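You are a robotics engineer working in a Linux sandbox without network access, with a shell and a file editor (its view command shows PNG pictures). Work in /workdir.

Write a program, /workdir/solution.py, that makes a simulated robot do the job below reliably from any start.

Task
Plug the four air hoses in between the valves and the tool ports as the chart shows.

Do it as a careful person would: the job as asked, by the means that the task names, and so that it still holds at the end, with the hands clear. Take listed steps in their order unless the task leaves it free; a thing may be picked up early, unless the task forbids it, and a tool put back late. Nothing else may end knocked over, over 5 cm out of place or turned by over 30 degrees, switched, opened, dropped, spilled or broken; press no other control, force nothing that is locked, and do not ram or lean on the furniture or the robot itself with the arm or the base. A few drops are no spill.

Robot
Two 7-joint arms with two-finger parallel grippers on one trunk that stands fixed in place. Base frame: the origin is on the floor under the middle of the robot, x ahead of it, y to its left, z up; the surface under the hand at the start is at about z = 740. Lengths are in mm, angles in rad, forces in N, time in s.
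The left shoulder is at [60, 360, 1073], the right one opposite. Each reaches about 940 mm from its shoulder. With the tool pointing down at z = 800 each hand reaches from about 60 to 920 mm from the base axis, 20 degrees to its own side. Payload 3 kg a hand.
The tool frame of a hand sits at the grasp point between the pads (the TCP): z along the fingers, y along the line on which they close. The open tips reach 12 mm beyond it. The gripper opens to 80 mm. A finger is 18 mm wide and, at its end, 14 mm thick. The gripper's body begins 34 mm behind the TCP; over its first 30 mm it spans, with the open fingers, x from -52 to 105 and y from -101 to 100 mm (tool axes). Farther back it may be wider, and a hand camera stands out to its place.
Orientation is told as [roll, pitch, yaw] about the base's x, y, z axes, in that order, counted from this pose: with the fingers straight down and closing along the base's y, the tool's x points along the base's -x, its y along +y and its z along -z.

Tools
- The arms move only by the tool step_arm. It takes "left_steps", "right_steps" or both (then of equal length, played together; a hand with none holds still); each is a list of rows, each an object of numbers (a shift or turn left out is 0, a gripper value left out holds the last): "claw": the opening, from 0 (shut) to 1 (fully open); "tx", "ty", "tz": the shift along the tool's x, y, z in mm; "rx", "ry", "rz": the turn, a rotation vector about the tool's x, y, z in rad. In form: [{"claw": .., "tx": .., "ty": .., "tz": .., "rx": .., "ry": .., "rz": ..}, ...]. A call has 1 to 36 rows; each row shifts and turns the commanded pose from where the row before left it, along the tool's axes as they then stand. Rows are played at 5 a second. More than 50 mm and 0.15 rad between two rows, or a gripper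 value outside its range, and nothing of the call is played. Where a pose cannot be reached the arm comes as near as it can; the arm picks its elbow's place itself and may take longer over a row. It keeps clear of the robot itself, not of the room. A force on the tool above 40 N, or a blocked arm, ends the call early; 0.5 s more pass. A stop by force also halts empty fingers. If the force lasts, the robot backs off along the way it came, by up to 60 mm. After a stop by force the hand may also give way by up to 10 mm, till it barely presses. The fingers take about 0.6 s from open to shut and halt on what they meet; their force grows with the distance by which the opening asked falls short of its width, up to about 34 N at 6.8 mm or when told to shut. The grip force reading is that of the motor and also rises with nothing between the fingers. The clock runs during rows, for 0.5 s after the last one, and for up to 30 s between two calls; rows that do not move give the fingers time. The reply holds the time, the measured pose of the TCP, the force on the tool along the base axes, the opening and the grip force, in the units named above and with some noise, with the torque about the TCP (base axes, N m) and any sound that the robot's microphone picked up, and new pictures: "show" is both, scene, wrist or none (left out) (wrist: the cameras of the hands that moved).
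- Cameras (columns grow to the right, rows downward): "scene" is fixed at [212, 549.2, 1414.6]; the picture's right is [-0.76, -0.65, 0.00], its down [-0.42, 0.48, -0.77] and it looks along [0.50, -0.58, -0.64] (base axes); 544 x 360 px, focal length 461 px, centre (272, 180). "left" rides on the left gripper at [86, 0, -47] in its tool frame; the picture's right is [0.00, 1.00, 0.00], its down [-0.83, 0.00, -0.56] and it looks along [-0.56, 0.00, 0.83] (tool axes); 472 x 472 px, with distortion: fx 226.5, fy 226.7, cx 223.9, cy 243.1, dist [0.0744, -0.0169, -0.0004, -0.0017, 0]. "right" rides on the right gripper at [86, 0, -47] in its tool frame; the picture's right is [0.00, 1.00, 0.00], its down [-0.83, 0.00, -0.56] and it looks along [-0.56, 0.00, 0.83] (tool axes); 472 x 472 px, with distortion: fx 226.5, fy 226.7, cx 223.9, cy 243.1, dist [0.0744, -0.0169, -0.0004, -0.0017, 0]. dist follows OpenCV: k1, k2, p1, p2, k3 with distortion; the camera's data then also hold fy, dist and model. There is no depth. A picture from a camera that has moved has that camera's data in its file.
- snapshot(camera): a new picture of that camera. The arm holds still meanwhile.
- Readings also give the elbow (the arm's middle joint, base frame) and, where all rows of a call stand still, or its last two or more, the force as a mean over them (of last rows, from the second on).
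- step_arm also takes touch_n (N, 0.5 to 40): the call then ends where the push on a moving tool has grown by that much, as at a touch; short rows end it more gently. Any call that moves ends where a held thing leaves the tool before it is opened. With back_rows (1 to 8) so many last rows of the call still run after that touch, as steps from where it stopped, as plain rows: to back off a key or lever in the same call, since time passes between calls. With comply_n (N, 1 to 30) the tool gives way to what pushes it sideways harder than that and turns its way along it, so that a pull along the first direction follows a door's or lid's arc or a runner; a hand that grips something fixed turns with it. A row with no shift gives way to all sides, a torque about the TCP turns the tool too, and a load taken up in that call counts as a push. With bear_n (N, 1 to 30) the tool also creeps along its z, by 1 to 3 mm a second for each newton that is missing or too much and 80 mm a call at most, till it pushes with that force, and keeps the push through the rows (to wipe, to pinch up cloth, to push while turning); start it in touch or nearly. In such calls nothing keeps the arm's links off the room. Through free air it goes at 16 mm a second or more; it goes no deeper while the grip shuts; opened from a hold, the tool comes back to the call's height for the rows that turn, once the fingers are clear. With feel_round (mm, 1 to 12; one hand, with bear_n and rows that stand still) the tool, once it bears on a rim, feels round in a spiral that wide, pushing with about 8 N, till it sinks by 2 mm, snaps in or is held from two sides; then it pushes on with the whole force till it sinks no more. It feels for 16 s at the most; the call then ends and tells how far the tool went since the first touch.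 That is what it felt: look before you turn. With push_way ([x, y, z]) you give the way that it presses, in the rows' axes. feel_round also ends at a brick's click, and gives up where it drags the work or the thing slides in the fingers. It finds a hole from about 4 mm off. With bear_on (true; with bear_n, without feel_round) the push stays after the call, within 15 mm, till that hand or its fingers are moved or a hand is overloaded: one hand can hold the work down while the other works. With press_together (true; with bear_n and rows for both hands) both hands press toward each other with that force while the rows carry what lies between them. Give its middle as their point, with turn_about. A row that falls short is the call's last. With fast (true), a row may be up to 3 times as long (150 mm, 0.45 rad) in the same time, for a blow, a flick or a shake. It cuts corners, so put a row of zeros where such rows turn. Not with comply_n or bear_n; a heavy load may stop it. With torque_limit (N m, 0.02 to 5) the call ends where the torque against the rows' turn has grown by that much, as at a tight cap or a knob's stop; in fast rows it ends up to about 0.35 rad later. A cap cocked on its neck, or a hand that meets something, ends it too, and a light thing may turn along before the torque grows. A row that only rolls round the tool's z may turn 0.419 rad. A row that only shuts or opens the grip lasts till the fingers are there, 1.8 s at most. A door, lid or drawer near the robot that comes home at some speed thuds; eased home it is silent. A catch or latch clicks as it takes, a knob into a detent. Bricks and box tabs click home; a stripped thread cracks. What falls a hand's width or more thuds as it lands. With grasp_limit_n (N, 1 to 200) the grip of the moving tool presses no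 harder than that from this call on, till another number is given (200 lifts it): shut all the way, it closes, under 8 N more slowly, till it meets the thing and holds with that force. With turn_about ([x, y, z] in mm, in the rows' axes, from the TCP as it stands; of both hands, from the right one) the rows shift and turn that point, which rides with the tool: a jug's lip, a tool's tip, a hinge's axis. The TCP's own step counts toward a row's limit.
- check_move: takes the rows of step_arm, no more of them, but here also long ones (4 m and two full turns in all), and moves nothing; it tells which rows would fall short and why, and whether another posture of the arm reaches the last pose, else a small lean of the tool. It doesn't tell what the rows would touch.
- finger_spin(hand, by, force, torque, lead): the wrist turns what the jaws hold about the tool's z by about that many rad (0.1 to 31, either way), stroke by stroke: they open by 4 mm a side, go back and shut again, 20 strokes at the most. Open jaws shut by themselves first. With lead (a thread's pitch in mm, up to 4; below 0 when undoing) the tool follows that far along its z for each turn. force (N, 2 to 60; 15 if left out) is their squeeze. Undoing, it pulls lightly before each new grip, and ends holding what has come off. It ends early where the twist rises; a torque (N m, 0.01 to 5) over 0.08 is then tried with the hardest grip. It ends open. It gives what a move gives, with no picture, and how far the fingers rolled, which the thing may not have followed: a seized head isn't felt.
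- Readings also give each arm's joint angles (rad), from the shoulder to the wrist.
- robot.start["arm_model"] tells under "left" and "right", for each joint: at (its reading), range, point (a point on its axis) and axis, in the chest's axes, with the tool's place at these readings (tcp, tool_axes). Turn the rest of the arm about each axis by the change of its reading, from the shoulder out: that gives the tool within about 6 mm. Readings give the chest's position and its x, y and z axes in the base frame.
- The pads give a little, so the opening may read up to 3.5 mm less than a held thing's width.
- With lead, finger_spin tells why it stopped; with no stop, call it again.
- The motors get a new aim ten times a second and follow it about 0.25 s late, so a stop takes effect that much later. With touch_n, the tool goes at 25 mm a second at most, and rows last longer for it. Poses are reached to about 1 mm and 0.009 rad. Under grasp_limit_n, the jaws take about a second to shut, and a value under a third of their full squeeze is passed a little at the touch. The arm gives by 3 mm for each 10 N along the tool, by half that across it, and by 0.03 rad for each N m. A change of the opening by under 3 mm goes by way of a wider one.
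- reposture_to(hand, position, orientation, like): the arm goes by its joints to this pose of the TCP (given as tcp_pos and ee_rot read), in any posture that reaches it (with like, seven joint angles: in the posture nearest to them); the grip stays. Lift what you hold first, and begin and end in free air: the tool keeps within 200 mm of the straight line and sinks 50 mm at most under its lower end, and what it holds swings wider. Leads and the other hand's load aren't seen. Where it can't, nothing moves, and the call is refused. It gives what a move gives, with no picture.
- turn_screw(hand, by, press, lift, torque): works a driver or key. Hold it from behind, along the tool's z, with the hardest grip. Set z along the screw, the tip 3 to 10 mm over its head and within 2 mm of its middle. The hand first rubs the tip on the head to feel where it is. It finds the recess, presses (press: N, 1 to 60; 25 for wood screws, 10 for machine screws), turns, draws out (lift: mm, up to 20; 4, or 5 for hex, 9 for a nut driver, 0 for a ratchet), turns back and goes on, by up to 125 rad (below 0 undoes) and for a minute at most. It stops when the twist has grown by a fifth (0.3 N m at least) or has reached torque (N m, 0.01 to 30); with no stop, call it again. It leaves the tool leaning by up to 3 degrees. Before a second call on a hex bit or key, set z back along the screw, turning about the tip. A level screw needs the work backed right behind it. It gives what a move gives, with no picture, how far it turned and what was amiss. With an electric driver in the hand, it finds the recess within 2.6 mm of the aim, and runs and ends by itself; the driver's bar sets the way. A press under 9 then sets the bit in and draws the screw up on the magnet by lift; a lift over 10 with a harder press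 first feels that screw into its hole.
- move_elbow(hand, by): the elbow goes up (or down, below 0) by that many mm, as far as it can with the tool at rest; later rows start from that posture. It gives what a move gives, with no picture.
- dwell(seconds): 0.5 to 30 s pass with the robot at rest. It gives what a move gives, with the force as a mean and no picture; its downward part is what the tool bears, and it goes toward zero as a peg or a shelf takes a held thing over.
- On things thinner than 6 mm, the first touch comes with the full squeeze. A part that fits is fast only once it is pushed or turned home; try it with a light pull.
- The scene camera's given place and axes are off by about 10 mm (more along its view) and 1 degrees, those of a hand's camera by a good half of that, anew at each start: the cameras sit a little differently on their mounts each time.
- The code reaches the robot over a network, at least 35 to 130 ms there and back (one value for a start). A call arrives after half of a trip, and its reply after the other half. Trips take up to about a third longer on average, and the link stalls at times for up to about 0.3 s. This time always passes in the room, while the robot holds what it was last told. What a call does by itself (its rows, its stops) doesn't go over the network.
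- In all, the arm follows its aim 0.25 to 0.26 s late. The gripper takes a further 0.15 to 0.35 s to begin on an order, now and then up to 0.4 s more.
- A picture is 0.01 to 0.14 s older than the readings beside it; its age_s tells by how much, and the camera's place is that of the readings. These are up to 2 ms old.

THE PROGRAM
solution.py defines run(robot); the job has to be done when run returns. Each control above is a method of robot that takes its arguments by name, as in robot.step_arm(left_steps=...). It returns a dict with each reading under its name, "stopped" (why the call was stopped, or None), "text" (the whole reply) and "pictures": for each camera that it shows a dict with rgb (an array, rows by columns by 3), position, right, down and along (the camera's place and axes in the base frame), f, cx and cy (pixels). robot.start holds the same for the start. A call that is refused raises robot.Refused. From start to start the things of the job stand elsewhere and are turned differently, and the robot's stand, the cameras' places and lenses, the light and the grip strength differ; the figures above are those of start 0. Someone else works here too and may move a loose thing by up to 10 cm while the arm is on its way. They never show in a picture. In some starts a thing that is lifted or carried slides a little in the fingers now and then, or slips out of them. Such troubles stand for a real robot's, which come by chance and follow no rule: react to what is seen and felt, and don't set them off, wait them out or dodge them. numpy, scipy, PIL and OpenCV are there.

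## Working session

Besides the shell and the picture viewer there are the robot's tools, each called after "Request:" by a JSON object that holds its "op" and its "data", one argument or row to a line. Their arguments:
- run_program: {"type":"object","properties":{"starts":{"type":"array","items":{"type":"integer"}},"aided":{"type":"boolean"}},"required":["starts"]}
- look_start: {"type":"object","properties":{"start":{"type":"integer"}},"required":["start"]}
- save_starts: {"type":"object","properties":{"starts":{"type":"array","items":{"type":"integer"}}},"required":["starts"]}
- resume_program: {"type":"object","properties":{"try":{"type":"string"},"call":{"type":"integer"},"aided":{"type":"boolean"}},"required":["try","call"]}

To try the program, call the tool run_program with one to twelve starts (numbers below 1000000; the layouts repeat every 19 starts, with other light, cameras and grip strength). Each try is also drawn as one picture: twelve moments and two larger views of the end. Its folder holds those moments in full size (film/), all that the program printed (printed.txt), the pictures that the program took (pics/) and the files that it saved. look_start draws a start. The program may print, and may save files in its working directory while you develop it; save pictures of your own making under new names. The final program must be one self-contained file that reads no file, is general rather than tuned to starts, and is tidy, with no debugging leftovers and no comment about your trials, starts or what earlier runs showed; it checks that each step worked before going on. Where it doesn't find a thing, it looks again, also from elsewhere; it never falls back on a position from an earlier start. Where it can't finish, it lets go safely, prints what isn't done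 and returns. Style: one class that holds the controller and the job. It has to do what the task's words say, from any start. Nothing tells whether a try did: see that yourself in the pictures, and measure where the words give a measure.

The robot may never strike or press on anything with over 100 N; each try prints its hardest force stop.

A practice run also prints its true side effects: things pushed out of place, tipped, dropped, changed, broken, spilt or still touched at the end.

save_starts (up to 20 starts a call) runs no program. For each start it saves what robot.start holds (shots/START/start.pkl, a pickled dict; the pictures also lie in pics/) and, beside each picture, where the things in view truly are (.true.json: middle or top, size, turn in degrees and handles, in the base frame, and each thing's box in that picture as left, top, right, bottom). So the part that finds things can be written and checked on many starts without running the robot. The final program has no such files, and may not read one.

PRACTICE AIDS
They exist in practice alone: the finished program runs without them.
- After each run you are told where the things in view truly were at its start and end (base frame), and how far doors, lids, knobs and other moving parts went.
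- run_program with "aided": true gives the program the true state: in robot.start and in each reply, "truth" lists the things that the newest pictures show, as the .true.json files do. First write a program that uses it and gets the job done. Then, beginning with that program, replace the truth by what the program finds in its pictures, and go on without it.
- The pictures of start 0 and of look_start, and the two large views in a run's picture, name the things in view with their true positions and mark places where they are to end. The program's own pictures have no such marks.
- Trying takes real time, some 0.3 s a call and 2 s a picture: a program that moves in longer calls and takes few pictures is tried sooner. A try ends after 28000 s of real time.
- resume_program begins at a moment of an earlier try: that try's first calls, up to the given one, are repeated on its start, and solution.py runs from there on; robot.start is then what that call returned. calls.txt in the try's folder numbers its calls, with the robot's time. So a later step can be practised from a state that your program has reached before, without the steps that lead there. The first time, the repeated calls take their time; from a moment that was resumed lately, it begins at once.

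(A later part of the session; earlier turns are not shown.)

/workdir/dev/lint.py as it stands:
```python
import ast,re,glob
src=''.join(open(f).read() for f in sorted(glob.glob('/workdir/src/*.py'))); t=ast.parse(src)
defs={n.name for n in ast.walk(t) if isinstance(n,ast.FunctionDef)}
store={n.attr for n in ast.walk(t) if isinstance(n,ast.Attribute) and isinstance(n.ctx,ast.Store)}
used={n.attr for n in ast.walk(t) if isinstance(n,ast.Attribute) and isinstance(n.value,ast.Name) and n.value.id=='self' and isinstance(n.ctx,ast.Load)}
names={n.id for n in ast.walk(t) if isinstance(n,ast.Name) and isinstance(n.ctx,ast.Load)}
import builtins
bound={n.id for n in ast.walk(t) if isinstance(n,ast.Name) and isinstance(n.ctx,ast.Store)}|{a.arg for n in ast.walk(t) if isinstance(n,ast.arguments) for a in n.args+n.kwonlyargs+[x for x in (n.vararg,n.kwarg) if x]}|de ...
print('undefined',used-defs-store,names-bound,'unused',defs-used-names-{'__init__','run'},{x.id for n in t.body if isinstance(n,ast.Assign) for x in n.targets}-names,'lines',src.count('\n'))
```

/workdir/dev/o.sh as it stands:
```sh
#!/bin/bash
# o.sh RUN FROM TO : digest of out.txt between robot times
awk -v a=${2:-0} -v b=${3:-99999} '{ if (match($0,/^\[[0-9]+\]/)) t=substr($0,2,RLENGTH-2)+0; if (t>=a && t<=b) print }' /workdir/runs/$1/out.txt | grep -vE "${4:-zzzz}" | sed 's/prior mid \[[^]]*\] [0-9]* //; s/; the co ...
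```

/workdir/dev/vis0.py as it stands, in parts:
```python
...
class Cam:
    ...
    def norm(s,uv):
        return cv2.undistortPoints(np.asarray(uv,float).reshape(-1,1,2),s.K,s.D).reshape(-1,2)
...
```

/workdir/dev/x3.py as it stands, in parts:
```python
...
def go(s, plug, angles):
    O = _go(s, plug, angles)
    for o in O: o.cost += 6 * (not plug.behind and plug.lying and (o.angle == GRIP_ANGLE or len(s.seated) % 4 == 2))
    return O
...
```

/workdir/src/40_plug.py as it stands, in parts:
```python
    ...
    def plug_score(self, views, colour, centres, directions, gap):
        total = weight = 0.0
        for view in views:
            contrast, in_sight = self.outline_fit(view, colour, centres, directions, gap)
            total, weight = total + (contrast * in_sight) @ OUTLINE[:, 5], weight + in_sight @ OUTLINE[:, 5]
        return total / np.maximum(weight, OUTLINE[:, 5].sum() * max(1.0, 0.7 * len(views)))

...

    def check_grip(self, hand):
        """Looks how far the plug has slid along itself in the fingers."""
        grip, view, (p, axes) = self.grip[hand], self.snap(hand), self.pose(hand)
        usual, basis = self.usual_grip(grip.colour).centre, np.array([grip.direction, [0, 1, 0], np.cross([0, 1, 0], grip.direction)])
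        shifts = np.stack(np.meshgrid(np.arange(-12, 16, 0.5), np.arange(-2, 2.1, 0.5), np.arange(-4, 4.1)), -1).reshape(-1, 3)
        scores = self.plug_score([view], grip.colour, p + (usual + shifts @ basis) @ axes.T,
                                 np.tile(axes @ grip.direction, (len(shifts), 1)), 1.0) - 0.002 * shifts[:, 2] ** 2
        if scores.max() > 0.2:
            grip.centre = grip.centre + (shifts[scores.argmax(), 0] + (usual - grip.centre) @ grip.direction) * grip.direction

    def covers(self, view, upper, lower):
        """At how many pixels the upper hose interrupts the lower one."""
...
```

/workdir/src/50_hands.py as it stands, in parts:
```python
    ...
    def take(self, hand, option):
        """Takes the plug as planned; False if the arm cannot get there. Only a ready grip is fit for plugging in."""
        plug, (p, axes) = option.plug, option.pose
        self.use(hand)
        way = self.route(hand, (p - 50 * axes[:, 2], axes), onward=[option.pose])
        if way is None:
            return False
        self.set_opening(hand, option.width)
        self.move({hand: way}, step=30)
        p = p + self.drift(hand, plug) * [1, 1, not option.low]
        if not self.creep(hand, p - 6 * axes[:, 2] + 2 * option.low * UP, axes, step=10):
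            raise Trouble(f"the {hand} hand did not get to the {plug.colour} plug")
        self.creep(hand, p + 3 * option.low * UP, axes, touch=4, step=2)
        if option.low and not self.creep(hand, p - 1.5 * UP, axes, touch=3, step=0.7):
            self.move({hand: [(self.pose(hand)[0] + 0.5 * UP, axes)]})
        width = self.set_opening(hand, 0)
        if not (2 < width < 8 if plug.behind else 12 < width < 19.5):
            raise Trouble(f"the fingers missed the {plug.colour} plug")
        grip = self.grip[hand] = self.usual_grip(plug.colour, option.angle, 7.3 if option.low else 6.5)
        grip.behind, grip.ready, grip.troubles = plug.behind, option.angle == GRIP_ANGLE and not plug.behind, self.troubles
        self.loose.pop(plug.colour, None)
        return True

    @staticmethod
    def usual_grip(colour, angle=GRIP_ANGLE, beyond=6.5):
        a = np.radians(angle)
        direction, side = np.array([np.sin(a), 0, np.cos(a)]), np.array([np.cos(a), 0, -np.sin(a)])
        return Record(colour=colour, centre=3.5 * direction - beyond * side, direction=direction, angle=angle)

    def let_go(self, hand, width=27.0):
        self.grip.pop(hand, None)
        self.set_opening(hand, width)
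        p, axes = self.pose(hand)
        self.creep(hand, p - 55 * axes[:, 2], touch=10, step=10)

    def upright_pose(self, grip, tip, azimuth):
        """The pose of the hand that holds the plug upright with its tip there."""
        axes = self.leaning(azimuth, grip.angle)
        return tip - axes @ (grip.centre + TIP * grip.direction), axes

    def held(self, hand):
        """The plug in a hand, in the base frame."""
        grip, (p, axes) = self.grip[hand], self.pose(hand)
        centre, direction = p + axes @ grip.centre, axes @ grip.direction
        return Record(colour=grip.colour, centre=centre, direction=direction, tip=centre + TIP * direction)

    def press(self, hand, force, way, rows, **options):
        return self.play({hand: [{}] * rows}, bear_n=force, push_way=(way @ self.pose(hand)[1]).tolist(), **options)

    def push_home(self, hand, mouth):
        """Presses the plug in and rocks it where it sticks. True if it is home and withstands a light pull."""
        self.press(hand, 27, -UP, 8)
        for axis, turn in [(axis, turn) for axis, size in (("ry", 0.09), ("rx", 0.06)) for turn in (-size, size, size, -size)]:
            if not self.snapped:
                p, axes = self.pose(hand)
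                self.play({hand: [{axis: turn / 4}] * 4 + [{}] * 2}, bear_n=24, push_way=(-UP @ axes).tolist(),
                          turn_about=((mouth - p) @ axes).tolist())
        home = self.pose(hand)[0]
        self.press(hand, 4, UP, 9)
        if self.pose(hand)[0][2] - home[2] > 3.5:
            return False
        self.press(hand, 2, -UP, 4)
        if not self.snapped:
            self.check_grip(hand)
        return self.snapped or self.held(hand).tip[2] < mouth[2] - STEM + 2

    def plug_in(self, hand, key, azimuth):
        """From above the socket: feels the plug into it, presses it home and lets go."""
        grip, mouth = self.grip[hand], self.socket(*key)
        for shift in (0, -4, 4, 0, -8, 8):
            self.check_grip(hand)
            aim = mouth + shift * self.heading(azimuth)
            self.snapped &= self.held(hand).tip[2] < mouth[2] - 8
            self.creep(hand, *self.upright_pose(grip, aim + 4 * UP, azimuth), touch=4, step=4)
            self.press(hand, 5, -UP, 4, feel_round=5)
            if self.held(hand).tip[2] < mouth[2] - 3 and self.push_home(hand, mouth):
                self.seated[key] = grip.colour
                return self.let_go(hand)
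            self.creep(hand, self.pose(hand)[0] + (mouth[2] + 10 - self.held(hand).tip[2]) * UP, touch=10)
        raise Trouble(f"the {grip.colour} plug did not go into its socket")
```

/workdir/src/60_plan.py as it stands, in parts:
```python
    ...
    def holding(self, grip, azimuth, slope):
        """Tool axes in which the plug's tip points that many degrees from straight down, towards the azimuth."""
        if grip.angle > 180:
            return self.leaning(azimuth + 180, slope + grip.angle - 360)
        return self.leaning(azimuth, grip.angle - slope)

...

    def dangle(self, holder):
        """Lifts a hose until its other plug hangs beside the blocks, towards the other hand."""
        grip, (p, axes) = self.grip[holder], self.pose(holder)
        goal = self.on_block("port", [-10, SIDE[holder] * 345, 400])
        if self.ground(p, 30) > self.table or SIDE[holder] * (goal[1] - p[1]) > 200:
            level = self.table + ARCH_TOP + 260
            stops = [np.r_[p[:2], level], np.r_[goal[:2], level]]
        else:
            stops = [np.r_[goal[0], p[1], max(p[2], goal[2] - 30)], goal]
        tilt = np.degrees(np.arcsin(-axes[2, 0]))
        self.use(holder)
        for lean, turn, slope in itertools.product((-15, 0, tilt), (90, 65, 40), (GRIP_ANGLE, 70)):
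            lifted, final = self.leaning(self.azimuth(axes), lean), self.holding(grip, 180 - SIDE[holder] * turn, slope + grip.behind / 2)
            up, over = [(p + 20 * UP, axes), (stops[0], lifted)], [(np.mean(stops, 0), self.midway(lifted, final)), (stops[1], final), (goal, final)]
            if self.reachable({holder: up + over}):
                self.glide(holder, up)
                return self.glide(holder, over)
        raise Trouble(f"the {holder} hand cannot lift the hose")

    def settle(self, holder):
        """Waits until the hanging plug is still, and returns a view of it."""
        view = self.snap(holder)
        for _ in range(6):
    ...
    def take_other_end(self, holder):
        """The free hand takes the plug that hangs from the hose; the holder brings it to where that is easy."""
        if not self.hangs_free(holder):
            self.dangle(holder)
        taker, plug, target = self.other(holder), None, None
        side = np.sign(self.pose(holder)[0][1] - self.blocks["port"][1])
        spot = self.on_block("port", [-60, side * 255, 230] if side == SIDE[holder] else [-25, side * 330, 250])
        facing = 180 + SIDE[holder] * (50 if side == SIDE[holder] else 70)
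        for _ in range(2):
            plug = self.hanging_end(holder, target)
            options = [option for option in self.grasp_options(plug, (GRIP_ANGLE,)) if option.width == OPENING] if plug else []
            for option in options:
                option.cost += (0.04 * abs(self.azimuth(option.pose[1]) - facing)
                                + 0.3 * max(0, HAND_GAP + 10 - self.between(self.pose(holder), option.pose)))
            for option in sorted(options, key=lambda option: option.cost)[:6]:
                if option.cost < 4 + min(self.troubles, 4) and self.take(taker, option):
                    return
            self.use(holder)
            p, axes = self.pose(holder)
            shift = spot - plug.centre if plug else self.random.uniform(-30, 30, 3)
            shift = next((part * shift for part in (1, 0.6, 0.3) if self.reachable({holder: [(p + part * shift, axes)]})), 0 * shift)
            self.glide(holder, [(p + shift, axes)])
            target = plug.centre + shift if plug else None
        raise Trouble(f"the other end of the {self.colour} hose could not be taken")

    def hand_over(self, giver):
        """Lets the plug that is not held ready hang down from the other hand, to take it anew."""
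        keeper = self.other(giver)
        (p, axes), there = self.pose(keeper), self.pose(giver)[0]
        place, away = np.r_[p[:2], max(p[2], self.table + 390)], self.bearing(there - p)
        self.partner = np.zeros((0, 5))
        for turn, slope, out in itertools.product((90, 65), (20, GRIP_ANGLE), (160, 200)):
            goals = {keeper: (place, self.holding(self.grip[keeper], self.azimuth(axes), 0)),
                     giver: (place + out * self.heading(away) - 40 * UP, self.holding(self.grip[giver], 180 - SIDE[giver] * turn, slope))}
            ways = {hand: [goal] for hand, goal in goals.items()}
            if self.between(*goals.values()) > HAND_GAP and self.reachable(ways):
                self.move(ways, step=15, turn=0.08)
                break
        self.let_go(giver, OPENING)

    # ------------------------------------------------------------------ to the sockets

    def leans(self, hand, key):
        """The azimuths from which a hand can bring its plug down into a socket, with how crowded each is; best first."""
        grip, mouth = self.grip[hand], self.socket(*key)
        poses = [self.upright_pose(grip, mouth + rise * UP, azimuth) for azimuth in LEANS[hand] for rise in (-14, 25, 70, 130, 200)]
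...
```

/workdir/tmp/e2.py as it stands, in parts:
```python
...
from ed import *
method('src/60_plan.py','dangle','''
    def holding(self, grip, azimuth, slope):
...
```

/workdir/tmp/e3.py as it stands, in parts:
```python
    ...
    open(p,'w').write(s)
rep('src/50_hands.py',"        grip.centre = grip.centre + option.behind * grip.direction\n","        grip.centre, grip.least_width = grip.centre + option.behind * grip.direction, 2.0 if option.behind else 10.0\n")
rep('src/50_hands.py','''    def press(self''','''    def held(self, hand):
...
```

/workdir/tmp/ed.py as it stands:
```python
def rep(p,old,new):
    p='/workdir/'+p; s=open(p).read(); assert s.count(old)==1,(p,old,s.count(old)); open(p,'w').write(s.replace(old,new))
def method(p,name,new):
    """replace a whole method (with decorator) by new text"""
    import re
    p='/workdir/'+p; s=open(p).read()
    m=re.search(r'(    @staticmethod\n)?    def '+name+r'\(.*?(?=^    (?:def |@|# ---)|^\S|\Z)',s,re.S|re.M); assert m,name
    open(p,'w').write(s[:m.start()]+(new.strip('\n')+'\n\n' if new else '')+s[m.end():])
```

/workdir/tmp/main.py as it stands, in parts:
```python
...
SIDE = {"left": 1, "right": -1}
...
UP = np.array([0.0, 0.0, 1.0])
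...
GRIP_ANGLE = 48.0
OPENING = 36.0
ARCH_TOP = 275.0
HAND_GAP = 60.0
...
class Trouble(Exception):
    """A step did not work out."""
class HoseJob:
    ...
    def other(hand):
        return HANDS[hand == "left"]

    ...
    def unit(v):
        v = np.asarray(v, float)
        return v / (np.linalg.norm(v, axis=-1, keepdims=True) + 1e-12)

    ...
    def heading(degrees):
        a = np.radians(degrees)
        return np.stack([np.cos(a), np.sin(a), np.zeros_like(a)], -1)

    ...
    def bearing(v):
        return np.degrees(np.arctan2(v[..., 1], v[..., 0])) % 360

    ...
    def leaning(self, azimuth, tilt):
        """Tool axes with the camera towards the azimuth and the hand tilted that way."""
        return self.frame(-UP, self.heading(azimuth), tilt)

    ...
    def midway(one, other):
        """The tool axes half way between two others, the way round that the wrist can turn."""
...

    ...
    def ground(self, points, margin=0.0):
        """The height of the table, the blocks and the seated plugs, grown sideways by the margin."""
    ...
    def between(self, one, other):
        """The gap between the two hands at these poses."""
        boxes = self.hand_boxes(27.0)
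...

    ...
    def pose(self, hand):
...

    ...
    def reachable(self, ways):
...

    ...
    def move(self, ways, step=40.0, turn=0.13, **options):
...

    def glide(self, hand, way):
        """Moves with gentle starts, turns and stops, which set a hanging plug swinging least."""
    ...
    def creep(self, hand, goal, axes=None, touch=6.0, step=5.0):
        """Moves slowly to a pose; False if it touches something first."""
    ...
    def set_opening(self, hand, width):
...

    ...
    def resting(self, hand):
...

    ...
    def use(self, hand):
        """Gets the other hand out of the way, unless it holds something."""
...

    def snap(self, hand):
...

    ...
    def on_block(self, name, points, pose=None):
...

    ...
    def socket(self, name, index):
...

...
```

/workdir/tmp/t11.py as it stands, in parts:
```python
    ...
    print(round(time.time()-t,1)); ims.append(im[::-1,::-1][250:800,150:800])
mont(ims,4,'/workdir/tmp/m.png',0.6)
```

```bash
cd /workdir
cat > tmp/e1.py <<'F'
import sys; sys.path.insert(0,'/workdir/tmp')
from ed import *
rep('src/50_hands.py','''            self.move({hand: [(self.pose(hand)[0] + 0.5 * UP, axes)]})
        width = self.set_opening(hand, 0)
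''','''            self.move({hand: [(self.pose(hand)[0] + (0.5 if option.angle == GRIP_ANGLE else 1.2) * UP, axes)]})
        width = self.set_opening(hand, 0)
        if self.state["stopped"]:
            self.move({hand: [(self.pose(hand)[0] + UP, axes)]})
            width = self.set_opening(hand, 0)
''')
rep('src/50_hands.py','self.press(hand, 27, -UP, 8)','self.press(hand, 22, -UP, 8)')
method('src/50_hands.py','plug_in','''
    def plug_in(self, hand, key, azimuth):
        """From above the socket: feels the plug into it, presses it home and lets go.

        Further tries allow for a plug that sits deeper, shallower or turned in the fingers."""
        grip, mouth = self.grip[hand], self.socket(*key)
        for beyond, turn in ((7.3, 0), (11.3, 0), (3.3, 0), (7.3, 10), (7.3, -10), (7.3, 0)):
            vars(grip).update(vars(self.usual_grip(grip.colour, GRIP_ANGLE + turn, beyond)))
            self.check_grip(hand)
            self.snapped &= self.held(hand).tip[2] < mouth[2] - 8
            self.creep(hand, *self.upright_pose(grip, mouth + 4 * UP, azimuth), touch=4, step=4)
            self.press(hand, 5, -UP, 4, feel_round=5)
            if self.held(hand).tip[2] < mouth[2] - 3 and self.push_home(hand, mouth):
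                self.seated[key] = grip.colour
                return self.let_go(hand)
            self.creep(hand, self.pose(hand)[0] + (mouth[2] + 12 - self.held(hand).tip[2]) * UP, touch=10)
        grip.ready = len(self.grip) == 1
        raise Trouble(f"the {grip.colour} plug did not go into its socket")
''')
method('src/40_plug.py','check_grip','''
    def check_grip(self, hand):
        """Looks how far the plug has slid along itself in the fingers."""
        grip, view, (p, axes) = self.grip[hand], self.snap(hand), self.pose(hand)
        basis = np.array([grip.direction, [0, 1, 0], np.cross([0, 1, 0], grip.direction)])
        shifts = np.stack(np.meshgrid(np.arange(-12, 16, 0.5), np.arange(-2, 2.1, 0.5), np.arange(-4, 4.1)), -1).reshape(-1, 3)
        scores = self.plug_score([view], grip.colour, p + (grip.centre + shifts @ basis) @ axes.T,
                                 np.tile(axes @ grip.direction, (len(shifts), 1)), 1.0) - 0.002 * shifts[:, 2] ** 2
        if scores.max() > 0.2:
            grip.centre = grip.centre + shifts[scores.argmax(), 0] * grip.direction
''')
rep('src/50_hands.py','self.usual_grip(plug.colour, option.angle, 7.3 if option.low else 6.5)','self.usual_grip(plug.colour, option.angle)')
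rep('src/50_hands.py','angle=GRIP_ANGLE, beyond=6.5):','angle=GRIP_ANGLE, beyond=7.3):')
method('src/60_plan.py','dangle','''
    def dangle(self, holder):
        """Lifts a hose until its other plug hangs beside the blocks, towards the other hand."""
        grip, (p, axes) = self.grip[holder], self.pose(holder)
        goal, tilt = self.on_block("port", [-10, SIDE[holder] * 345, 400]), np.degrees(np.arcsin(-axes[2, 0]))
        inward = self.unit((self.resting(holder)[0] - p) * [1, 1, 0])
        self.use(holder)
        for back, lean, turn, slope in itertools.product((0, 110), (-15, tilt), (90, 55), (GRIP_ANGLE, 70)):
            if self.ground(p, 30) > self.table or SIDE[holder] * (goal[1] - p[1]) > 200:
                level = self.table + ARCH_TOP + 260
                stops = [np.r_[p[:2], level] + back * inward, np.r_[goal[:2], level]]
            else:
                stops = [np.r_[goal[0] - back, p[1], max(p[2], goal[2] - 30)], goal]
            lifted = self.leaning(self.azimuth(axes), lean)
            final = self.holding(grip, 180 - SIDE[holder] * turn, slope + grip.behind / 2)
            up = [(p + 20 * UP, axes), (stops[0], lifted)]
            over = [(np.mean(stops, 0), self.midway(lifted, final)), (stops[1], final), (goal, final)]
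            if self.reachable({holder: up + over}):
                self.glide(holder, up)
                return self.glide(holder, over)
        raise Trouble(f"the {holder} hand cannot lift the hose")
''')
method('src/60_plan.py','hand_over','''
    def hand_over(self, giver):
        """Lets the plug that is not held ready hang down from the other hand, to take it anew."""
        keeper = self.other(giver)
        p, axes = self.pose(keeper)
        place, azimuth = np.r_[p[:2], max(p[2], self.table + 390)], self.azimuth(axes)
        away = self.bearing(self.pose(giver)[0] - p)
        if SIDE[giver] * (p[1] - self.blocks["port"][1]) > 190:
            place, azimuth, away = self.on_block("port", [-80, SIDE[giver] * 235, 390]), 180 + SIDE[giver] * 45, SIDE[giver] * 60
        self.partner = np.zeros((0, 5))
        for turn, slope, out in itertools.product((90, 55), (20, GRIP_ANGLE), (160, 200)):
            beside = place + out * self.heading(away) - 40 * UP
            goals = {keeper: (place, self.holding(self.grip[keeper], azimuth, 0)),
                     giver: (beside, self.holding(self.grip[giver], 180 - SIDE[giver] * turn, slope))}
            ways = {hand: [goal] for hand, goal in goals.items()}
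            if self.between(*goals.values()) > HAND_GAP and self.reachable(ways):
                self.move(ways, step=15, turn=0.08)
                break
        self.let_go(giver, OPENING)
''')
rep('src/60_plan.py','''            for option in options:
                option.cost += (0.04''','''            options = [option for option in options if np.linalg.norm(plug.centre - spot) < 110]
            for option in options:
                option.cost += (0.04''')
F
python tmp/e1.py && python dev/lint.py && dev/mk.sh dev/x2.py && sed -n '/def take_other_end/,/def hand_over/p' src/60_plan.py
```

```text
undefined set() set() unused set() set() lines 1275
    def take_other_end(self, holder):
        """The free hand takes the plug that hangs from the hose; the holder brings it to where that is easy."""
        if not self.hangs_free(holder):
            self.dangle(holder)
        taker, plug, target = self.other(holder), None, None
        side = np.sign(self.pose(holder)[0][1] - self.blocks["port"][1])
        spot = self.on_block("port", [-60, side * 255, 230] if side == SIDE[holder] else [-25, side * 330, 250])
        facing = 180 + SIDE[holder] * (50 if side == SIDE[holder] else 70)
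        for _ in range(2):
            plug = self.hanging_end(holder, target)
            options = [option for option in self.grasp_options(plug, (GRIP_ANGLE,)) if option.width == OPENING] if plug else []
            options = [option for option in options if np.linalg.norm(plug.centre - spot) < 110]
            for option in options:
                option.cost += (0.04 * abs(self.azimuth(option.pose[1]) - facing)
                                + 0.3 * max(0, HAND_GAP + 10 - self.between(self.pose(holder), option.pose)))
            for option in sorted(options, key=lambda option: option.cost)[:6]:
                if option.cost < 4 + min(self.troubles, 4) and self.take(taker, option):
                    return
            self.use(holder)
            p, axes = self.pose(holder)
            shift = spot - plug.centre if plug else self.random.uniform(-30, 30, 3)
            shift = next((part * shift for part in (1, 0.6, 0.3) if self.reachable({holder: [(p + part * shift, axes)]})), 0 * shift)
            self.glide(holder, [(p + shift, axes)])
            target = plug.centre + shift if plug else None
        raise Trouble(f"the other end of the {self.colour} hose could not be taken")

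    def hand_over(self, giver):
```

```bash
cd /workdir; python - <<'F'
import sys; sys.path.insert(0,'/workdir/tmp')
from ed import *
rep('src/60_plan.py','''            options = [option for option in options if np.linalg.norm(plug.centre - spot) < 110]
''','')
F
python dev/lint.py && dev/mk.sh dev/x2.py
```

```text
undefined set() set() unused set() set() lines 1274
```

Request:
{"op": "run_program", "data": {
  "starts": [4,9,6,7,8,10],
  "aided": true
}}

```text
start 4: the program ran to its end; ended at 938 s after 736 calls; force stops 0; side effects: ah yellow b is still touched; picture: runs/034_start4/film.png
truly, at the start (base frame, mm): blue air hose middle [716.0, -236.0, 762.0]; blue hose plug middle [597.0, -261.0, 748.0], turned -63.0 degrees; blue hose plug middle [622.0, -311.0, 748.0], turned -63.0 degrees; red air hose middle [703.0, 208.0, 744.0]; red hose plug middle [581.0, 233.0, 748.0], turned -89.0 degrees; red hose plug middle [583.0, 177.0, 748.0], turned -88.0 degrees; yellow air hose middle [785.0, 143.0, 746.0]; yellow hose plug middle [683.0, 208.0, 748.0], turned -115.0 degrees; yellow hose plug middle [659.0, 157.0, 748.0], turned -115.0 degrees; black air hose middle [829.0, -295.0, 744.0]; black hose plug middle [708.0, -268.0, 748.0], turned -89.0 degrees; black hose plug middle [708.0, -324.0, 748.0], turned -89.0 degrees
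truly, at the end (base frame, mm): blue air hose middle [712.0, 12.0, 916.0]; blue hose plug middle [653.0, 40.0, 798.0], turned -60.0 degrees; blue hose plug middle [764.0, -12.0, 796.0], turned 23.0 degrees; red air hose middle [704.0, 211.0, 744.0]; red hose plug middle [581.0, 233.0, 748.0], turned -88.0 degrees; red hose plug middle [585.0, 177.0, 748.0], turned -87.0 degrees; yellow air hose middle [668.0, 178.0, 1125.0]; yellow hose plug middle [665.0, 214.0, 970.0], turned 46.0 degrees; yellow hose plug middle [716.0, 311.0, 1169.0], turned 35.0 degrees; black air hose middle [714.0, -113.0, 913.0]; black hose plug middle [764.0, -88.0, 796.0], turned -63.0 degrees; black hose plug middle [653.0, -140.0, 798.0], turned -71.0 degrees
seated 4 ['the blue hose is no longer where it was', 'the blue hose is no longer where it was', 'the blue hose is no longer where it was', 'the yellow hose is no longer where it was', 'the other end of the yellow hose could not be taken', 'the yellow plug slipped out of the left hand', 'the yellow plug slipped out of the right hand', 'the other end of the yellow hose could not be taken', "'too many')\n                        ^^^^^^^^^^^^^^^^^^^^^^^^^^^^^^\nRuntimeError: too many\n", 'real 946 calls 334 checks 102 views 120']

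start 9: the program ran to its end; ended at 773 s after 532 calls; force stops 0; side effects: none; picture: runs/034_start9/film.png
truly, at the start (base frame, mm): blue air hose middle [710.0, -335.0, 744.0]; blue hose plug middle [626.0, -237.0, 748.0], turned -110.0 degrees; blue hose plug middle [607.0, -290.0, 748.0], turned -110.0 degrees; red air hose middle [845.0, 304.0, 744.0]; red hose plug middle [721.0, 311.0, 748.0], turned -80.0 degrees; red hose plug middle [730.0, 256.0, 748.0], turned -80.0 degrees; yellow air hose middle [738.0, 153.0, 744.0]; yellow hose plug middle [632.0, 212.0, 748.0], turned -112.0 degrees; yellow hose plug middle [612.0, 160.0, 748.0], turned -112.0 degrees; black air hose middle [852.0, -259.0, 744.0]; black hose plug middle [728.0, -263.0, 748.0], turned -75.0 degrees; black hose plug middle [742.0, -317.0, 748.0], turned -75.0 degrees
truly, at the end (base frame, mm): blue air hose middle [730.0, 13.0, 912.0]; blue hose plug middle [652.0, 40.0, 798.0], turned -48.0 degrees; blue hose plug middle [764.0, -11.0, 797.0], turned -11.0 degrees; red air hose middle [845.0, 304.0, 744.0]; red hose plug middle [721.0, 311.0, 748.0], turned -80.0 degrees; red hose plug middle [730.0, 256.0, 748.0], turned -80.0 degrees; yellow air hose middle [712.0, -92.0, 916.0]; yellow hose plug middle [653.0, -80.0, 796.0], turned -99.0 degrees; yellow hose plug middle [761.0, -159.0, 807.0], turned -57.0 degrees; black air hose middle [710.0, -133.0, 909.0]; black hose plug middle [764.0, -88.0, 796.0], turned 97.0 degrees; black hose plug middle [652.0, -140.0, 796.0], turned 126.0 degrees; hose chart middle [1043.0, -64.0, 873.0], turned -87.0 degrees
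seated 5 ['the black plug slipped out of the left hand', 'the black hose is no longer where it was', 'the black hose is no longer where it was', 'the yellow plug slipped out of the right hand', 'solution.py", line 1246, in advance\n    raise RuntimeError("regain")\nRuntimeError: regain\n', 'real 708 calls 270 checks 70 views 75']

start 6: the program ran to its end; ended at 654 s after 444 calls; force stops 0; side effects: none; picture: runs/034_start6/film.png
truly, at the start (base frame, mm): blue air hose middle [736.0, -418.0, 744.0]; blue hose plug middle [612.0, -406.0, 748.0], turned -83.0 degrees; blue hose plug middle [619.0, -462.0, 748.0], turned -83.0 degrees; red air hose middle [724.0, 324.0, 744.0]; red hose plug middle [602.0, 351.0, 748.0], turned -90.0 degrees; red hose plug middle [603.0, 295.0, 748.0], turned -90.0 degrees; yellow air hose middle [722.0, 172.0, 744.0]; yellow hose plug middle [597.0, 170.0, 748.0], turned -76.0 degrees; yellow hose plug middle [611.0, 116.0, 748.0], turned -76.0 degrees; black air hose middle [717.0, -248.0, 744.0]; black hose plug middle [590.0, -248.0, 748.0], turned -69.0 degrees; black hose plug middle [610.0, -301.0, 748.0], turned -69.0 degrees
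truly, at the end (base frame, mm): blue air hose middle [708.0, 23.0, 915.0]; blue hose plug middle [652.0, 40.0, 798.0], turned -63.0 degrees; blue hose plug middle [764.0, -12.0, 796.0], turned -22.0 degrees; red air hose middle [711.0, 18.0, 916.0]; red hose plug middle [764.0, 63.0, 797.0], turned -176.0 degrees; red hose plug middle [653.0, -20.0, 798.0], turned -172.0 degrees; yellow air hose middle [712.0, -120.0, 913.0]; yellow hose plug middle [652.0, -80.0, 796.0], turned -99.0 degrees; yellow hose plug middle [764.0, -164.0, 797.0], turned -87.0 degrees; black air hose middle [722.0, -117.0, 914.0]; black hose plug middle [652.0, -140.0, 797.0], turned -10.0 degrees; black hose plug middle [763.0, -88.0, 797.0], turned -20.0 degrees
seated 8 ['real 579 calls 244 checks 59 views 53']

start 7: the program ran to its end; ended at 643 s after 472 calls; force stops 0; side effects: none; picture: runs/034_start7/film.png
truly, at the start (base frame, mm): blue air hose middle [708.0, -400.0, 744.0]; blue hose plug middle [584.0, -390.0, 748.0], turned -82.0 degrees; blue hose plug middle [592.0, -445.0, 748.0], turned -82.0 degrees; red air hose middle [750.0, 367.0, 744.0]; red hose plug middle [635.0, 319.0, 748.0], turned -54.0 degrees; red hose plug middle [668.0, 274.0, 748.0], turned -54.0 degrees; yellow air hose middle [758.0, 136.0, 744.0]; yellow hose plug middle [663.0, 187.0, 748.0], turned -127.0 degrees; yellow hose plug middle [629.0, 142.0, 748.0], turned -126.0 degrees; black air hose middle [728.0, -294.0, 744.0]; black hose plug middle [607.0, -266.0, 748.0], turned -90.0 degrees; black hose plug middle [607.0, -322.0, 748.0], turned -90.0 degrees
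truly, at the end (base frame, mm): blue air hose middle [712.0, 34.0, 913.0]; blue hose plug middle [652.0, 40.0, 797.0], turned -64.0 degrees; blue hose plug middle [764.0, -12.0, 797.0], turned -21.0 degrees; red air hose middle [712.0, 32.0, 915.0]; red hose plug middle [764.0, 64.0, 797.0], turned 178.0 degrees; red hose plug middle [653.0, -20.0, 798.0], turned -176.0 degrees; yellow air hose middle [722.0, -85.0, 902.0]; yellow hose plug middle [652.0, -80.0, 797.0], turned -70.0 degrees; yellow hose plug middle [763.0, -164.0, 798.0], turned -103.0 degrees; black air hose middle [704.0, -103.0, 915.0]; black hose plug middle [652.0, -140.0, 797.0], turned -13.0 degrees; black hose plug middle [764.0, -88.0, 797.0], turned -22.0 degrees
seated 8 ['real 595 calls 245 checks 75 views 58']

start 8: the program ran to its end; ended at 763 s after 560 calls; force stops 0; side effects: none; picture: runs/034_start8/film.png
truly, at the start (base frame, mm): blue air hose middle [732.0, -382.0, 744.0]; blue hose plug middle [608.0, -385.0, 748.0], turned -75.0 degrees; blue hose plug middle [622.0, -439.0, 748.0], turned -75.0 degrees; red air hose middle [807.0, 257.0, 744.0]; red hose plug middle [704.0, 327.0, 748.0], turned -111.0 degrees; red hose plug middle [684.0, 274.0, 748.0], turned -111.0 degrees; yellow air hose middle [719.0, 199.0, 744.0]; yellow hose plug middle [597.0, 225.0, 748.0], turned -89.0 degrees; yellow hose plug middle [598.0, 170.0, 748.0], turned -89.0 degrees; black air hose middle [827.0, -289.0, 744.0]; black hose plug middle [710.0, -249.0, 748.0], turned -96.0 degrees; black hose plug middle [704.0, -304.0, 748.0], turned -96.0 degrees
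truly, at the end (base frame, mm): blue air hose middle [706.0, 18.0, 907.0]; blue hose plug middle [763.0, -12.0, 797.0], turned -19.0 degrees; blue hose plug middle [653.0, 40.0, 797.0], turned 36.0 degrees; red air hose middle [709.0, 22.0, 915.0]; red hose plug middle [764.0, 63.0, 796.0], turned -115.0 degrees; red hose plug middle [652.0, -20.0, 798.0], turned 179.0 degrees; yellow air hose middle [709.0, -127.0, 914.0]; yellow hose plug middle [653.0, -81.0, 798.0], turned -98.0 degrees; yellow hose plug middle [763.0, -165.0, 797.0], turned -86.0 degrees; black air hose middle [717.0, -125.0, 912.0]; black hose plug middle [652.0, -140.0, 797.0], turned -15.0 degrees; black hose plug middle [763.0, -89.0, 797.0], turned -71.0 degrees
seated 8 ['the blue hose is no longer where it was', 'real 710 calls 287 checks 74 views 73']

start 10: the program ran to its end; ended at 647 s after 462 calls; force stops 0; side effects: none; picture: runs/034_start10/film.png
truly, at the start (base frame, mm): blue air hose middle [711.0, -424.0, 744.0]; blue hose plug middle [590.0, -395.0, 748.0], turned -91.0 degrees; blue hose plug middle [590.0, -450.0, 748.0], turned -90.0 degrees; red air hose middle [750.0, 259.0, 744.0]; red hose plug middle [632.0, 287.0, 748.0], turned -97.0 degrees; red hose plug middle [626.0, 231.0, 748.0], turned -96.0 degrees; yellow air hose middle [815.0, 199.0, 744.0]; yellow hose plug middle [693.0, 220.0, 748.0], turned -87.0 degrees; yellow hose plug middle [696.0, 164.0, 748.0], turned -87.0 degrees; black air hose middle [764.0, -347.0, 744.0]; black hose plug middle [673.0, -263.0, 748.0], turned -121.0 degrees; black hose plug middle [648.0, -305.0, 748.0], turned -123.0 degrees
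truly, at the end (base frame, mm): blue air hose middle [714.0, 23.0, 916.0]; blue hose plug middle [652.0, 40.0, 797.0], turned -68.0 degrees; blue hose plug middle [764.0, -12.0, 797.0], turned -21.0 degrees; red air hose middle [719.0, 15.0, 914.0]; red hose plug middle [764.0, 63.0, 796.0], turned -178.0 degrees; red hose plug middle [652.0, -20.0, 797.0], turned -169.0 degrees; yellow air hose middle [705.0, -125.0, 915.0]; yellow hose plug middle [653.0, -80.0, 797.0], turned -33.0 degrees; yellow hose plug middle [763.0, -164.0, 798.0], turned -105.0 degrees; black air hose middle [713.0, -113.0, 915.0]; black hose plug middle [653.0, -140.0, 797.0], turned -10.0 degrees; black hose plug middle [764.0, -88.0, 796.0], turned -19.0 degrees
seated 8 ['real 592 calls 248 checks 62 views 58']
```

```bash
cd /workdir; cp -r src src_H3; X="unreachable [a-z]|File|\^|~|==|bear_n|held #|RECOVER|plug_in"; dev/o.sh 034_start4 85 940 "$X" | cut -c1-165; echo; dev/o.sh 034_start9 200 800 "$X"| cut -c1-165; dev/o.sh 034_start9 735 800 "File|\^|~" | cut -c1-200; dev/o.sh 034_start8 80 260 "$X"| cut -c1-165
```

```text
[89] scan right -320 True [13, 14] {'blu>bla': 2, 'bla>blu': 0} blue 608,-255,749/208/0.79 633,-305,748/208/0.77 black 721,-323,747/181/0.72
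[89] take right black [ 725. -323. 755.] az 182 tilt 42 w 36 angle 48 behind 0 cost 1.5 unreachable
[89] take right black [ 725. -323. 755.] az 182 tilt 42 w 26 angle 48 behind 0 cost 2.3 unreachable
[89] take right black [ 725. -323. 752.] az 182 tilt 0 w 36 angle 90 behind 0 cost 3.2
[135] hanging [ 715. -395. 1140.] waited 5 #[17, 18] [ 664. -304. 956.] dir 277 19 0.73 [([664, -308, 956], 20)]
[135] take left black [ 659. -294. 971.] az 134 tilt 65 w 36 angle 48 behind 0 cost 0.2
[156] handed over {'left': array([ 644., -286., 1129.]), 'right': array([ 724., -475., 1110.])}
[169] hanging [ 644. -286. 1129.] waited 5 #[22, 23, 24] [ 706. -331. 1035.] dir 139 15 0.77 [([706, -331, 1035], 15)]
[169] take right black [ 710. -340. 1050.] az 275 tilt 60 w 36 angle 48 behind 0 cost 1.2
[191] carried left [('port', 2), ('valve', 3)] [110, 250] out 50 gap 83 cost 1.9
[210] SEATED ('port', 2) True [796]
[247] SEATED ('valve', 3) True [798]
[256] scan right -320 True [28, 29] {} blue 605,-254,749/210/0.76 634,-304,748/210/0.72
[256] take right blue [ 637. -303. 755.] az 211 tilt 41 w 36 angle 48 behind 0 cost 0.3
[300] hanging [ 716. -394. 1140.] waited 5 #[32, 33] [ 660. -311. 977.] dir 264 25 0.87 [([656, -291, 975], 24)]
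[300] take left blue [ 656. -299. 990.] az 139 tilt 67 w 36 angle 48 behind 0 cost 0.4
Trying again: the blue hose is no longer where it was
[324] hanging [ 716. -394. 1140.] waited 5 #[37, 38] [ 656. -310. 958.] dir 259 26 0.78 [([661, -306, 953], 24)]
[324] take left blue [ 653. -299. 971.] az 141 tilt 66 w 36 angle 48 behind 0 cost 0.9
Trying again: the blue hose is no longer where it was
[348] hanging [ 716. -394. 1140.] waited 5 #[42, 43] [ 655. -311. 955.] dir 259 26 0.81 [([666, -293, 954], 25)]
[348] take left blue [ 652. -299. 969.] az 141 tilt 66 w 36 angle 48 behind 0 cost 1.1
Trying again: the blue hose is no longer where it was
[395] scan right -320 True [46, 47] {} blue 577,-393,748/277/0.75 625,-388,748/272/0.74
[395] take right blue [ 577. -390. 755.] az 278 tilt 41 w 36 angle 48 behind 0 cost 1.5
[436] hanging [ 715. -395. 1140.] waited 5 #[50, 51, 52] [ 772. -311. 962.] dir 261 19 0.83 [([771, -312, 962], 18)]
[436] take left blue [ 770. -300. 976.] az 115 tilt 65 w 36 angle 48 behind 0 cost 1.6 unreachable
[436] take left blue [ 767. -302. 977.] az 148 tilt 59 w 36 angle 48 behind 0 cost 1.7 unreachable
[436] take left blue [ 768. -301. 977.] az 137 tilt 61 w 36 angle 48 behind 0 cost 1.8 unreachable
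[436] take left blue [ 774. -300. 976.] az 81 tilt 67 w 36 angle 48 behind 0 cost 2 unreachable
[436] take left blue [ 772. -300. 976.] az 92 tilt 67 w 36 angle 48 behind 0 cost 2.1 unreachable
[436] take left blue [ 771. -300. 976.] az 104 tilt 66 w 36 angle 48 behind 0 cost 2.2 unreachable
[466] hanging [ 608. -394. 1135.] waited 5 #[54, 55, 56] [ 664. -309. 955.] dir 261 19 0.81 [([664, -309, 955], 18)]
[466] take left blue [ 661. -299. 970.] az 137 tilt 61 w 36 angle 48 behind 0 cost 1.7
[489] carried left [('port', 1), ('valve', 0)] [110, 200] out 100 gap 80 cost 2.6
[509] SEATED ('port', 1) True [796]
[550] SEATED ('valve', 0) True [798]
[566] scan left 320 True [60, 61] {'red>yel': 0, 'yel>red': 10} red 595,178,749/182/0.80 594,233,748/182/0.80 yellow 670,152,748/156/0.73 694,202,748/156/0.67
[566] take left yellow [698. 201. 755.] az 157 tilt 42 w 21 angle 48 behind 0 cost 15 unreachable
[566] take left yellow [674. 151. 754.] az 157 tilt 17 w 26 angle 105 behind 0 cost 15.3
[576] left {'touch_n': 4} [672.7 151.9 760.1] F [-0.9, 0.1, 0.3] touch
[628] hanging [ 712. 295. 1140.] waited 24 #[70, 71] [773. 205. 912.] dir 76 18 0.73 [([771, 204, 913], 17)]
[628] take right yellow [766. 197. 927.] az 205 tilt 61 w 36 angle 48 behind 0 cost 1.2
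Trying again: the yellow hose is no longer where it was
[673] hanging NOT FOUND [ 712. 296. 1140.] 73 81 [([748, 205, 800], 26, 16), ([712, 301, 1129], -178, 101)]
[703] hanging [ 740. 266. 1119.] waited 5 #[83, 84] [778. 177. 778.] dir 20 17 0.53 [([778, 177, 779], 17)]
[703] take right yellow [770. 181. 794.] az 113 tilt 53 w 36 angle 48 behind 0 cost 4.9 unreachable
Trying again: the other end of the yellow hose could not be taken
[732] hanging [ 629. 296. 1299.] waited 5 #[87, 88] [667. 212. 951.] dir 15 17 0.56 [([667, 212, 952], 17)]
[732] take right yellow [659. 206. 966.] az 235 tilt 62 w 36 angle 48 behind 0 cost 0.7
[753] handed over {'left': array([ 721., 378., 1095.]), 'right': array([ 643., 185., 1130.])}
[795] hanging [ 643. 185. 1130.] waited 25 #[98, 99] [731. 249. 944.] dir 97 15 0.63 [([731, 248, 941], 11)]
[795] take left yellow [730. 251. 962.] az 99 tilt 33 w 36 angle 48 behind 0 cost 1.2
[809] SLIP {'left': (array([ 760. , 291.9, 1083.8]), 0.3, [-0.9, -0.4, 0.4]), 'right': (array([ 611.8, 157.6, 1130.3]), 13.9, [-0.3, -1.3, 1.1])} stopped in row 9 (l
Trying again: the yellow plug slipped out of the left hand
[833] hanging [ 611. 159. 1130.] waited 13 #[105, 106, 107] [692. 223. 891.] dir 103 9 0.74 [([692, 223, 891], 9)]
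[833] take left yellow [693. 227. 909.] az 91 tilt 40 w 36 angle 48 behind 0 cost 1.2
[850] SLIP {'left': (array([ 726.6, 261.8, 1078.7]), 15, [-0.5, 0.4, 0.1]), 'right': (array([ 577.9, 129.1, 1130.2]), 0, [-0.1, -0.2, 0.2])} stopped in row 11 (right
Trying again: the yellow plug slipped out of the right hand
[885] hanging [ 712. 296. 1140.] waited 5 #[110, 111] [657. 201. 932.] dir 72 46 0.74 [([673, 190, 920], 47)]
[925] hanging [ 721. 310. 1168.] waited 17 #[117, 118, 119] [670. 221. 940.] dir 78 47 0.66 [([670, 221, 940], 48)]
Trying again: the other end of the yellow hose could not be taken
occurred:

Traceback (most recent call last):
RuntimeError: too many

real 946 calls 334 checks 102 views 120

[281] SEATED ('port', 1) True [797]
[290] scan right -320 True [27, 28] {} black 740,-260,746/193/0.63 757,-317,746/197/0.60
[290] take right black [ 760. -316. 752.] az 198 tilt 1 w 36 angle 90 behind 0 cost 3.7
[336] hanging [ 714. -396. 1141.] waited 5 #[31, 32] [ 664. -308. 949.] dir 274 21 0.79 [([666, -304, 946], 19)]
[336] take left black [ 660. -297. 963.] az 135 tilt 66 w 36 angle 48 behind 0 cost 0.2
[354] SLIP {'left': (array([ 649.9, -291.2, 1066.8]), 0, [-0.2, -0.2, 2.3]), 'right': (array([ 720.1, -412.1, 1110.8]), 14.7, [-0.2, -0.5, -0.6])} stopped in row 9 (
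Trying again: the black plug slipped out of the left hand
[376] hanging [ 720. -412. 1111.] waited 10 #[37, 38] [ 666. -332. 959.] dir 294 19 0.83 [([674, -316, 949], 18)]
[376] take left black [ 659. -322. 973.] az 131 tilt 67 w 36 angle 48 behind 0 cost 0.6
Trying again: the black hose is no longer where it was
[401] hanging [ 720. -412. 1111.] waited 5 #[42, 43] [ 666. -331. 948.] dir 290 19 0.8 [([655, -299, 939], 15)]
[401] take left black [ 660. -321. 962.] az 132 tilt 67 w 36 angle 48 behind 0 cost 0.4
Trying again: the black hose is no longer where it was
[456] scan right -320 True [46, 47] {} black 591,-407,747/284/0.68 619,-397,748/270/0.64
[456] take right black [ 572. -342. 752.] az 286 tilt 0 w 26 angle 90 behind 64 cost 6.3
[502] hanging [ 716. -396. 1140.] waited 5 #[51, 52] [ 716. -357. 908.] dir 248 25 0.81 [([714, -471, 1114], 73), ([714, -354, 909], 25)]
[502] take left black [ 715. -345. 921.] az 132 tilt 65 w 36 angle 48 behind 0 cost 1.3 unreachable
[502] take left black [ 714. -345. 922.] az 143 tilt 62 w 36 angle 48 behind 0 cost 2 unreachable
[502] take left black [ 717. -344. 921.] az 109 tilt 70 w 36 angle 48 behind 0 cost 2.1 unreachable
[502] take left black [ 719. -344. 920.] az 85 tilt 72 w 36 angle 48 behind 0 cost 2.2 unreachable
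[502] take left black [ 716. -344. 921.] az 121 tilt 68 w 36 angle 48 behind 0 cost 2.4 unreachable
[502] take left black [ 712. -348. 923.] az 173 tilt 51 w 36 angle 48 behind 0 cost 2.5 unreachable
[536] hanging [ 662. -351. 1191.] waited 5 #[55, 56] [ 662. -311. 958.] dir 248 25 0.84 [([661, -426, 1165], 73), ([661, -309, 959], 25)]
[536] take left black [ 661. -299. 972.] az 132 tilt 65 w 36 angle 48 behind 0 cost 1
[558] handed over {'left': array([ 644., -286., 1130.]), 'right': array([ 724., -477., 1109.])}
[576] hanging [ 644. -285. 1130.] waited 10 #[60, 61, 62] [ 648. -371. 1006.] dir 87 16 0.77 [([648, -370, 1006], 16)]
[576] take right black [ 646. -381. 1021.] az 248 tilt 63 w 36 angle 48 behind 0 cost 0.1
[598] carried right [('valve', 3), ('port', 2)] [160, 250] out 100 gap 79 cost 2.6
[619] SEATED ('port', 2) True [796]
[651] SEATED ('valve', 3) True [796]
[660] scan left 320 True [66, 67] {'red>yel': 0, 'yel>red': 0} red 734,312,748/190/0.72 743,257,748/190/0.71 yellow 623,154,749/158/0.78 644,206,749/158/0.76
[660] take left yellow [648. 205. 756.] az 158 tilt 40 w 36 angle 48 behind 0 cost 10
[706] hanging [ 714. 294. 1140.] waited 5 #[70, 71, 72] [679. 200. 959.] dir 80 23 0.75 [([679, 201, 959], 23)]
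[706] take right yellow [673. 190. 973.] az 214 tilt 67 w 36 angle 48 behind 0 cost 0.6
[734] carried left [('valve', 2), ('port', 3)] [170, 280] out 0 gap 69 cost 0.4
[759] SEATED ('valve', 2) True [796]
[767] SLIP {'left': (array([291.4, 580. , 973.2]), 26.5, [0.1, -0.3, 0.1])} None snap
Trying again: the yellow plug slipped out of the right hand
l last):
 (s.work if RESUME else s.run)(); s.say('END')
 self.work()
 self.advance(colours)
 super().advance(colours)
 raise RuntimeError("regain")
RuntimeError: regain

real 708 calls 270 checks 70 views 75
[735] held #74 w=14.8 slid 0 err along 0.8 across 0.9 tilt 3
[748] left {'bear_n': 5, 'feel_round': 5} [646.8 -79.4 818.9] F [0, -0.1, 0.9] sank
[751] left {'bear_n': 22} [646.1 -79. 813.4] F [-3.3, 4.4, 21.7] snap 
[753] left {'bear_n': 4} [646.5 -79.2 813.7] F [-1.9, 0.1, -4.7] 
[759] SEATED ('valve', 2) True [796]
[759] == yellow held ['right'] seated 5 call 525
[767] SLIP {'left': (array([291.4, 580. , 973.2]), 26.5, [0.1, -0.3, 0.1])} None snap
Trying again: the yellow plug slipped out of the right hand
[767] RECOVER {'left': 26.5, 'right': 0}
[772] == yellow held [] seated 5 call 531
l last):
 (s.work if RESUME else s.run)(); s.say('END')
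 self.work()
 self.advance(colours)
 super().advance(colours)
 raise RuntimeError("regain")
RuntimeError: regain

real 708 calls 270 checks 70 views 75
[90] scan right -320 True [13, 14] {'blu>bla': 0, 'bla>blu': 0} blue 633,-437,748/198/0.70 619,-382,748/196/0.69 black 721,-250,747/175/0.69 715,-306,745/175/0.68
[90] take right blue [ 622. -382. 755.] az 197 tilt 38 w 36 angle 48 behind 0 cost 1.3
[137] hanging [ 712. -396. 1141.] waited 5 #[17, 18, 19] [ 764. -304. 947.] dir 268 20 0.8 [([765, -303, 947], 20)]
[137] take left blue [ 761. -293. 961.] az 125 tilt 66 w 36 angle 48 behind 0 cost 0.3 unreachable
[137] take left blue [ 760. -294. 961.] az 137 tilt 64 w 36 angle 48 behind 0 cost 0.5 unreachable
[137] take left blue [ 762. -292. 961.] az 114 tilt 67 w 36 angle 48 behind 0 cost 0.6 unreachable
[137] take left blue [ 759. -294. 962.] az 148 tilt 62 w 36 angle 48 behind 0 cost 1 unreachable
[137] take left blue [ 763. -292. 961.] az 102 tilt 68 w 36 angle 48 behind 0 cost 1.1 unreachable
[137] take left blue [ 764. -292. 961.] az 90 tilt 68 w 36 angle 48 behind 0 cost 1.6 unreachable
[171] hanging [ 612. -403. 1151.] waited 9 #[22, 23, 24] [ 664. -311. 957.] dir 269 20 0.81 [([665, -310, 957], 20)]
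[171] take left blue [ 661. -300. 971.] az 125 tilt 66 w 36 angle 48 behind 0 cost 0.2
Trying again: the blue hose is no longer where it was
[194] hanging [ 612. -403. 1151.] waited 5 #[27, 28, 29] [ 664. -314. 946.] dir 271 21 0.84 [([665, -313, 947], 21)]
[194] take left blue [ 661. -302. 960.] az 125 tilt 67 w 36 angle 48 behind 0 cost 0.5
[219] carried left [('valve', 0), ('port', 1)] [110, 250] out 50 gap 87 cost 1.9
[241] SEATED ('valve', 0) True [797]
```

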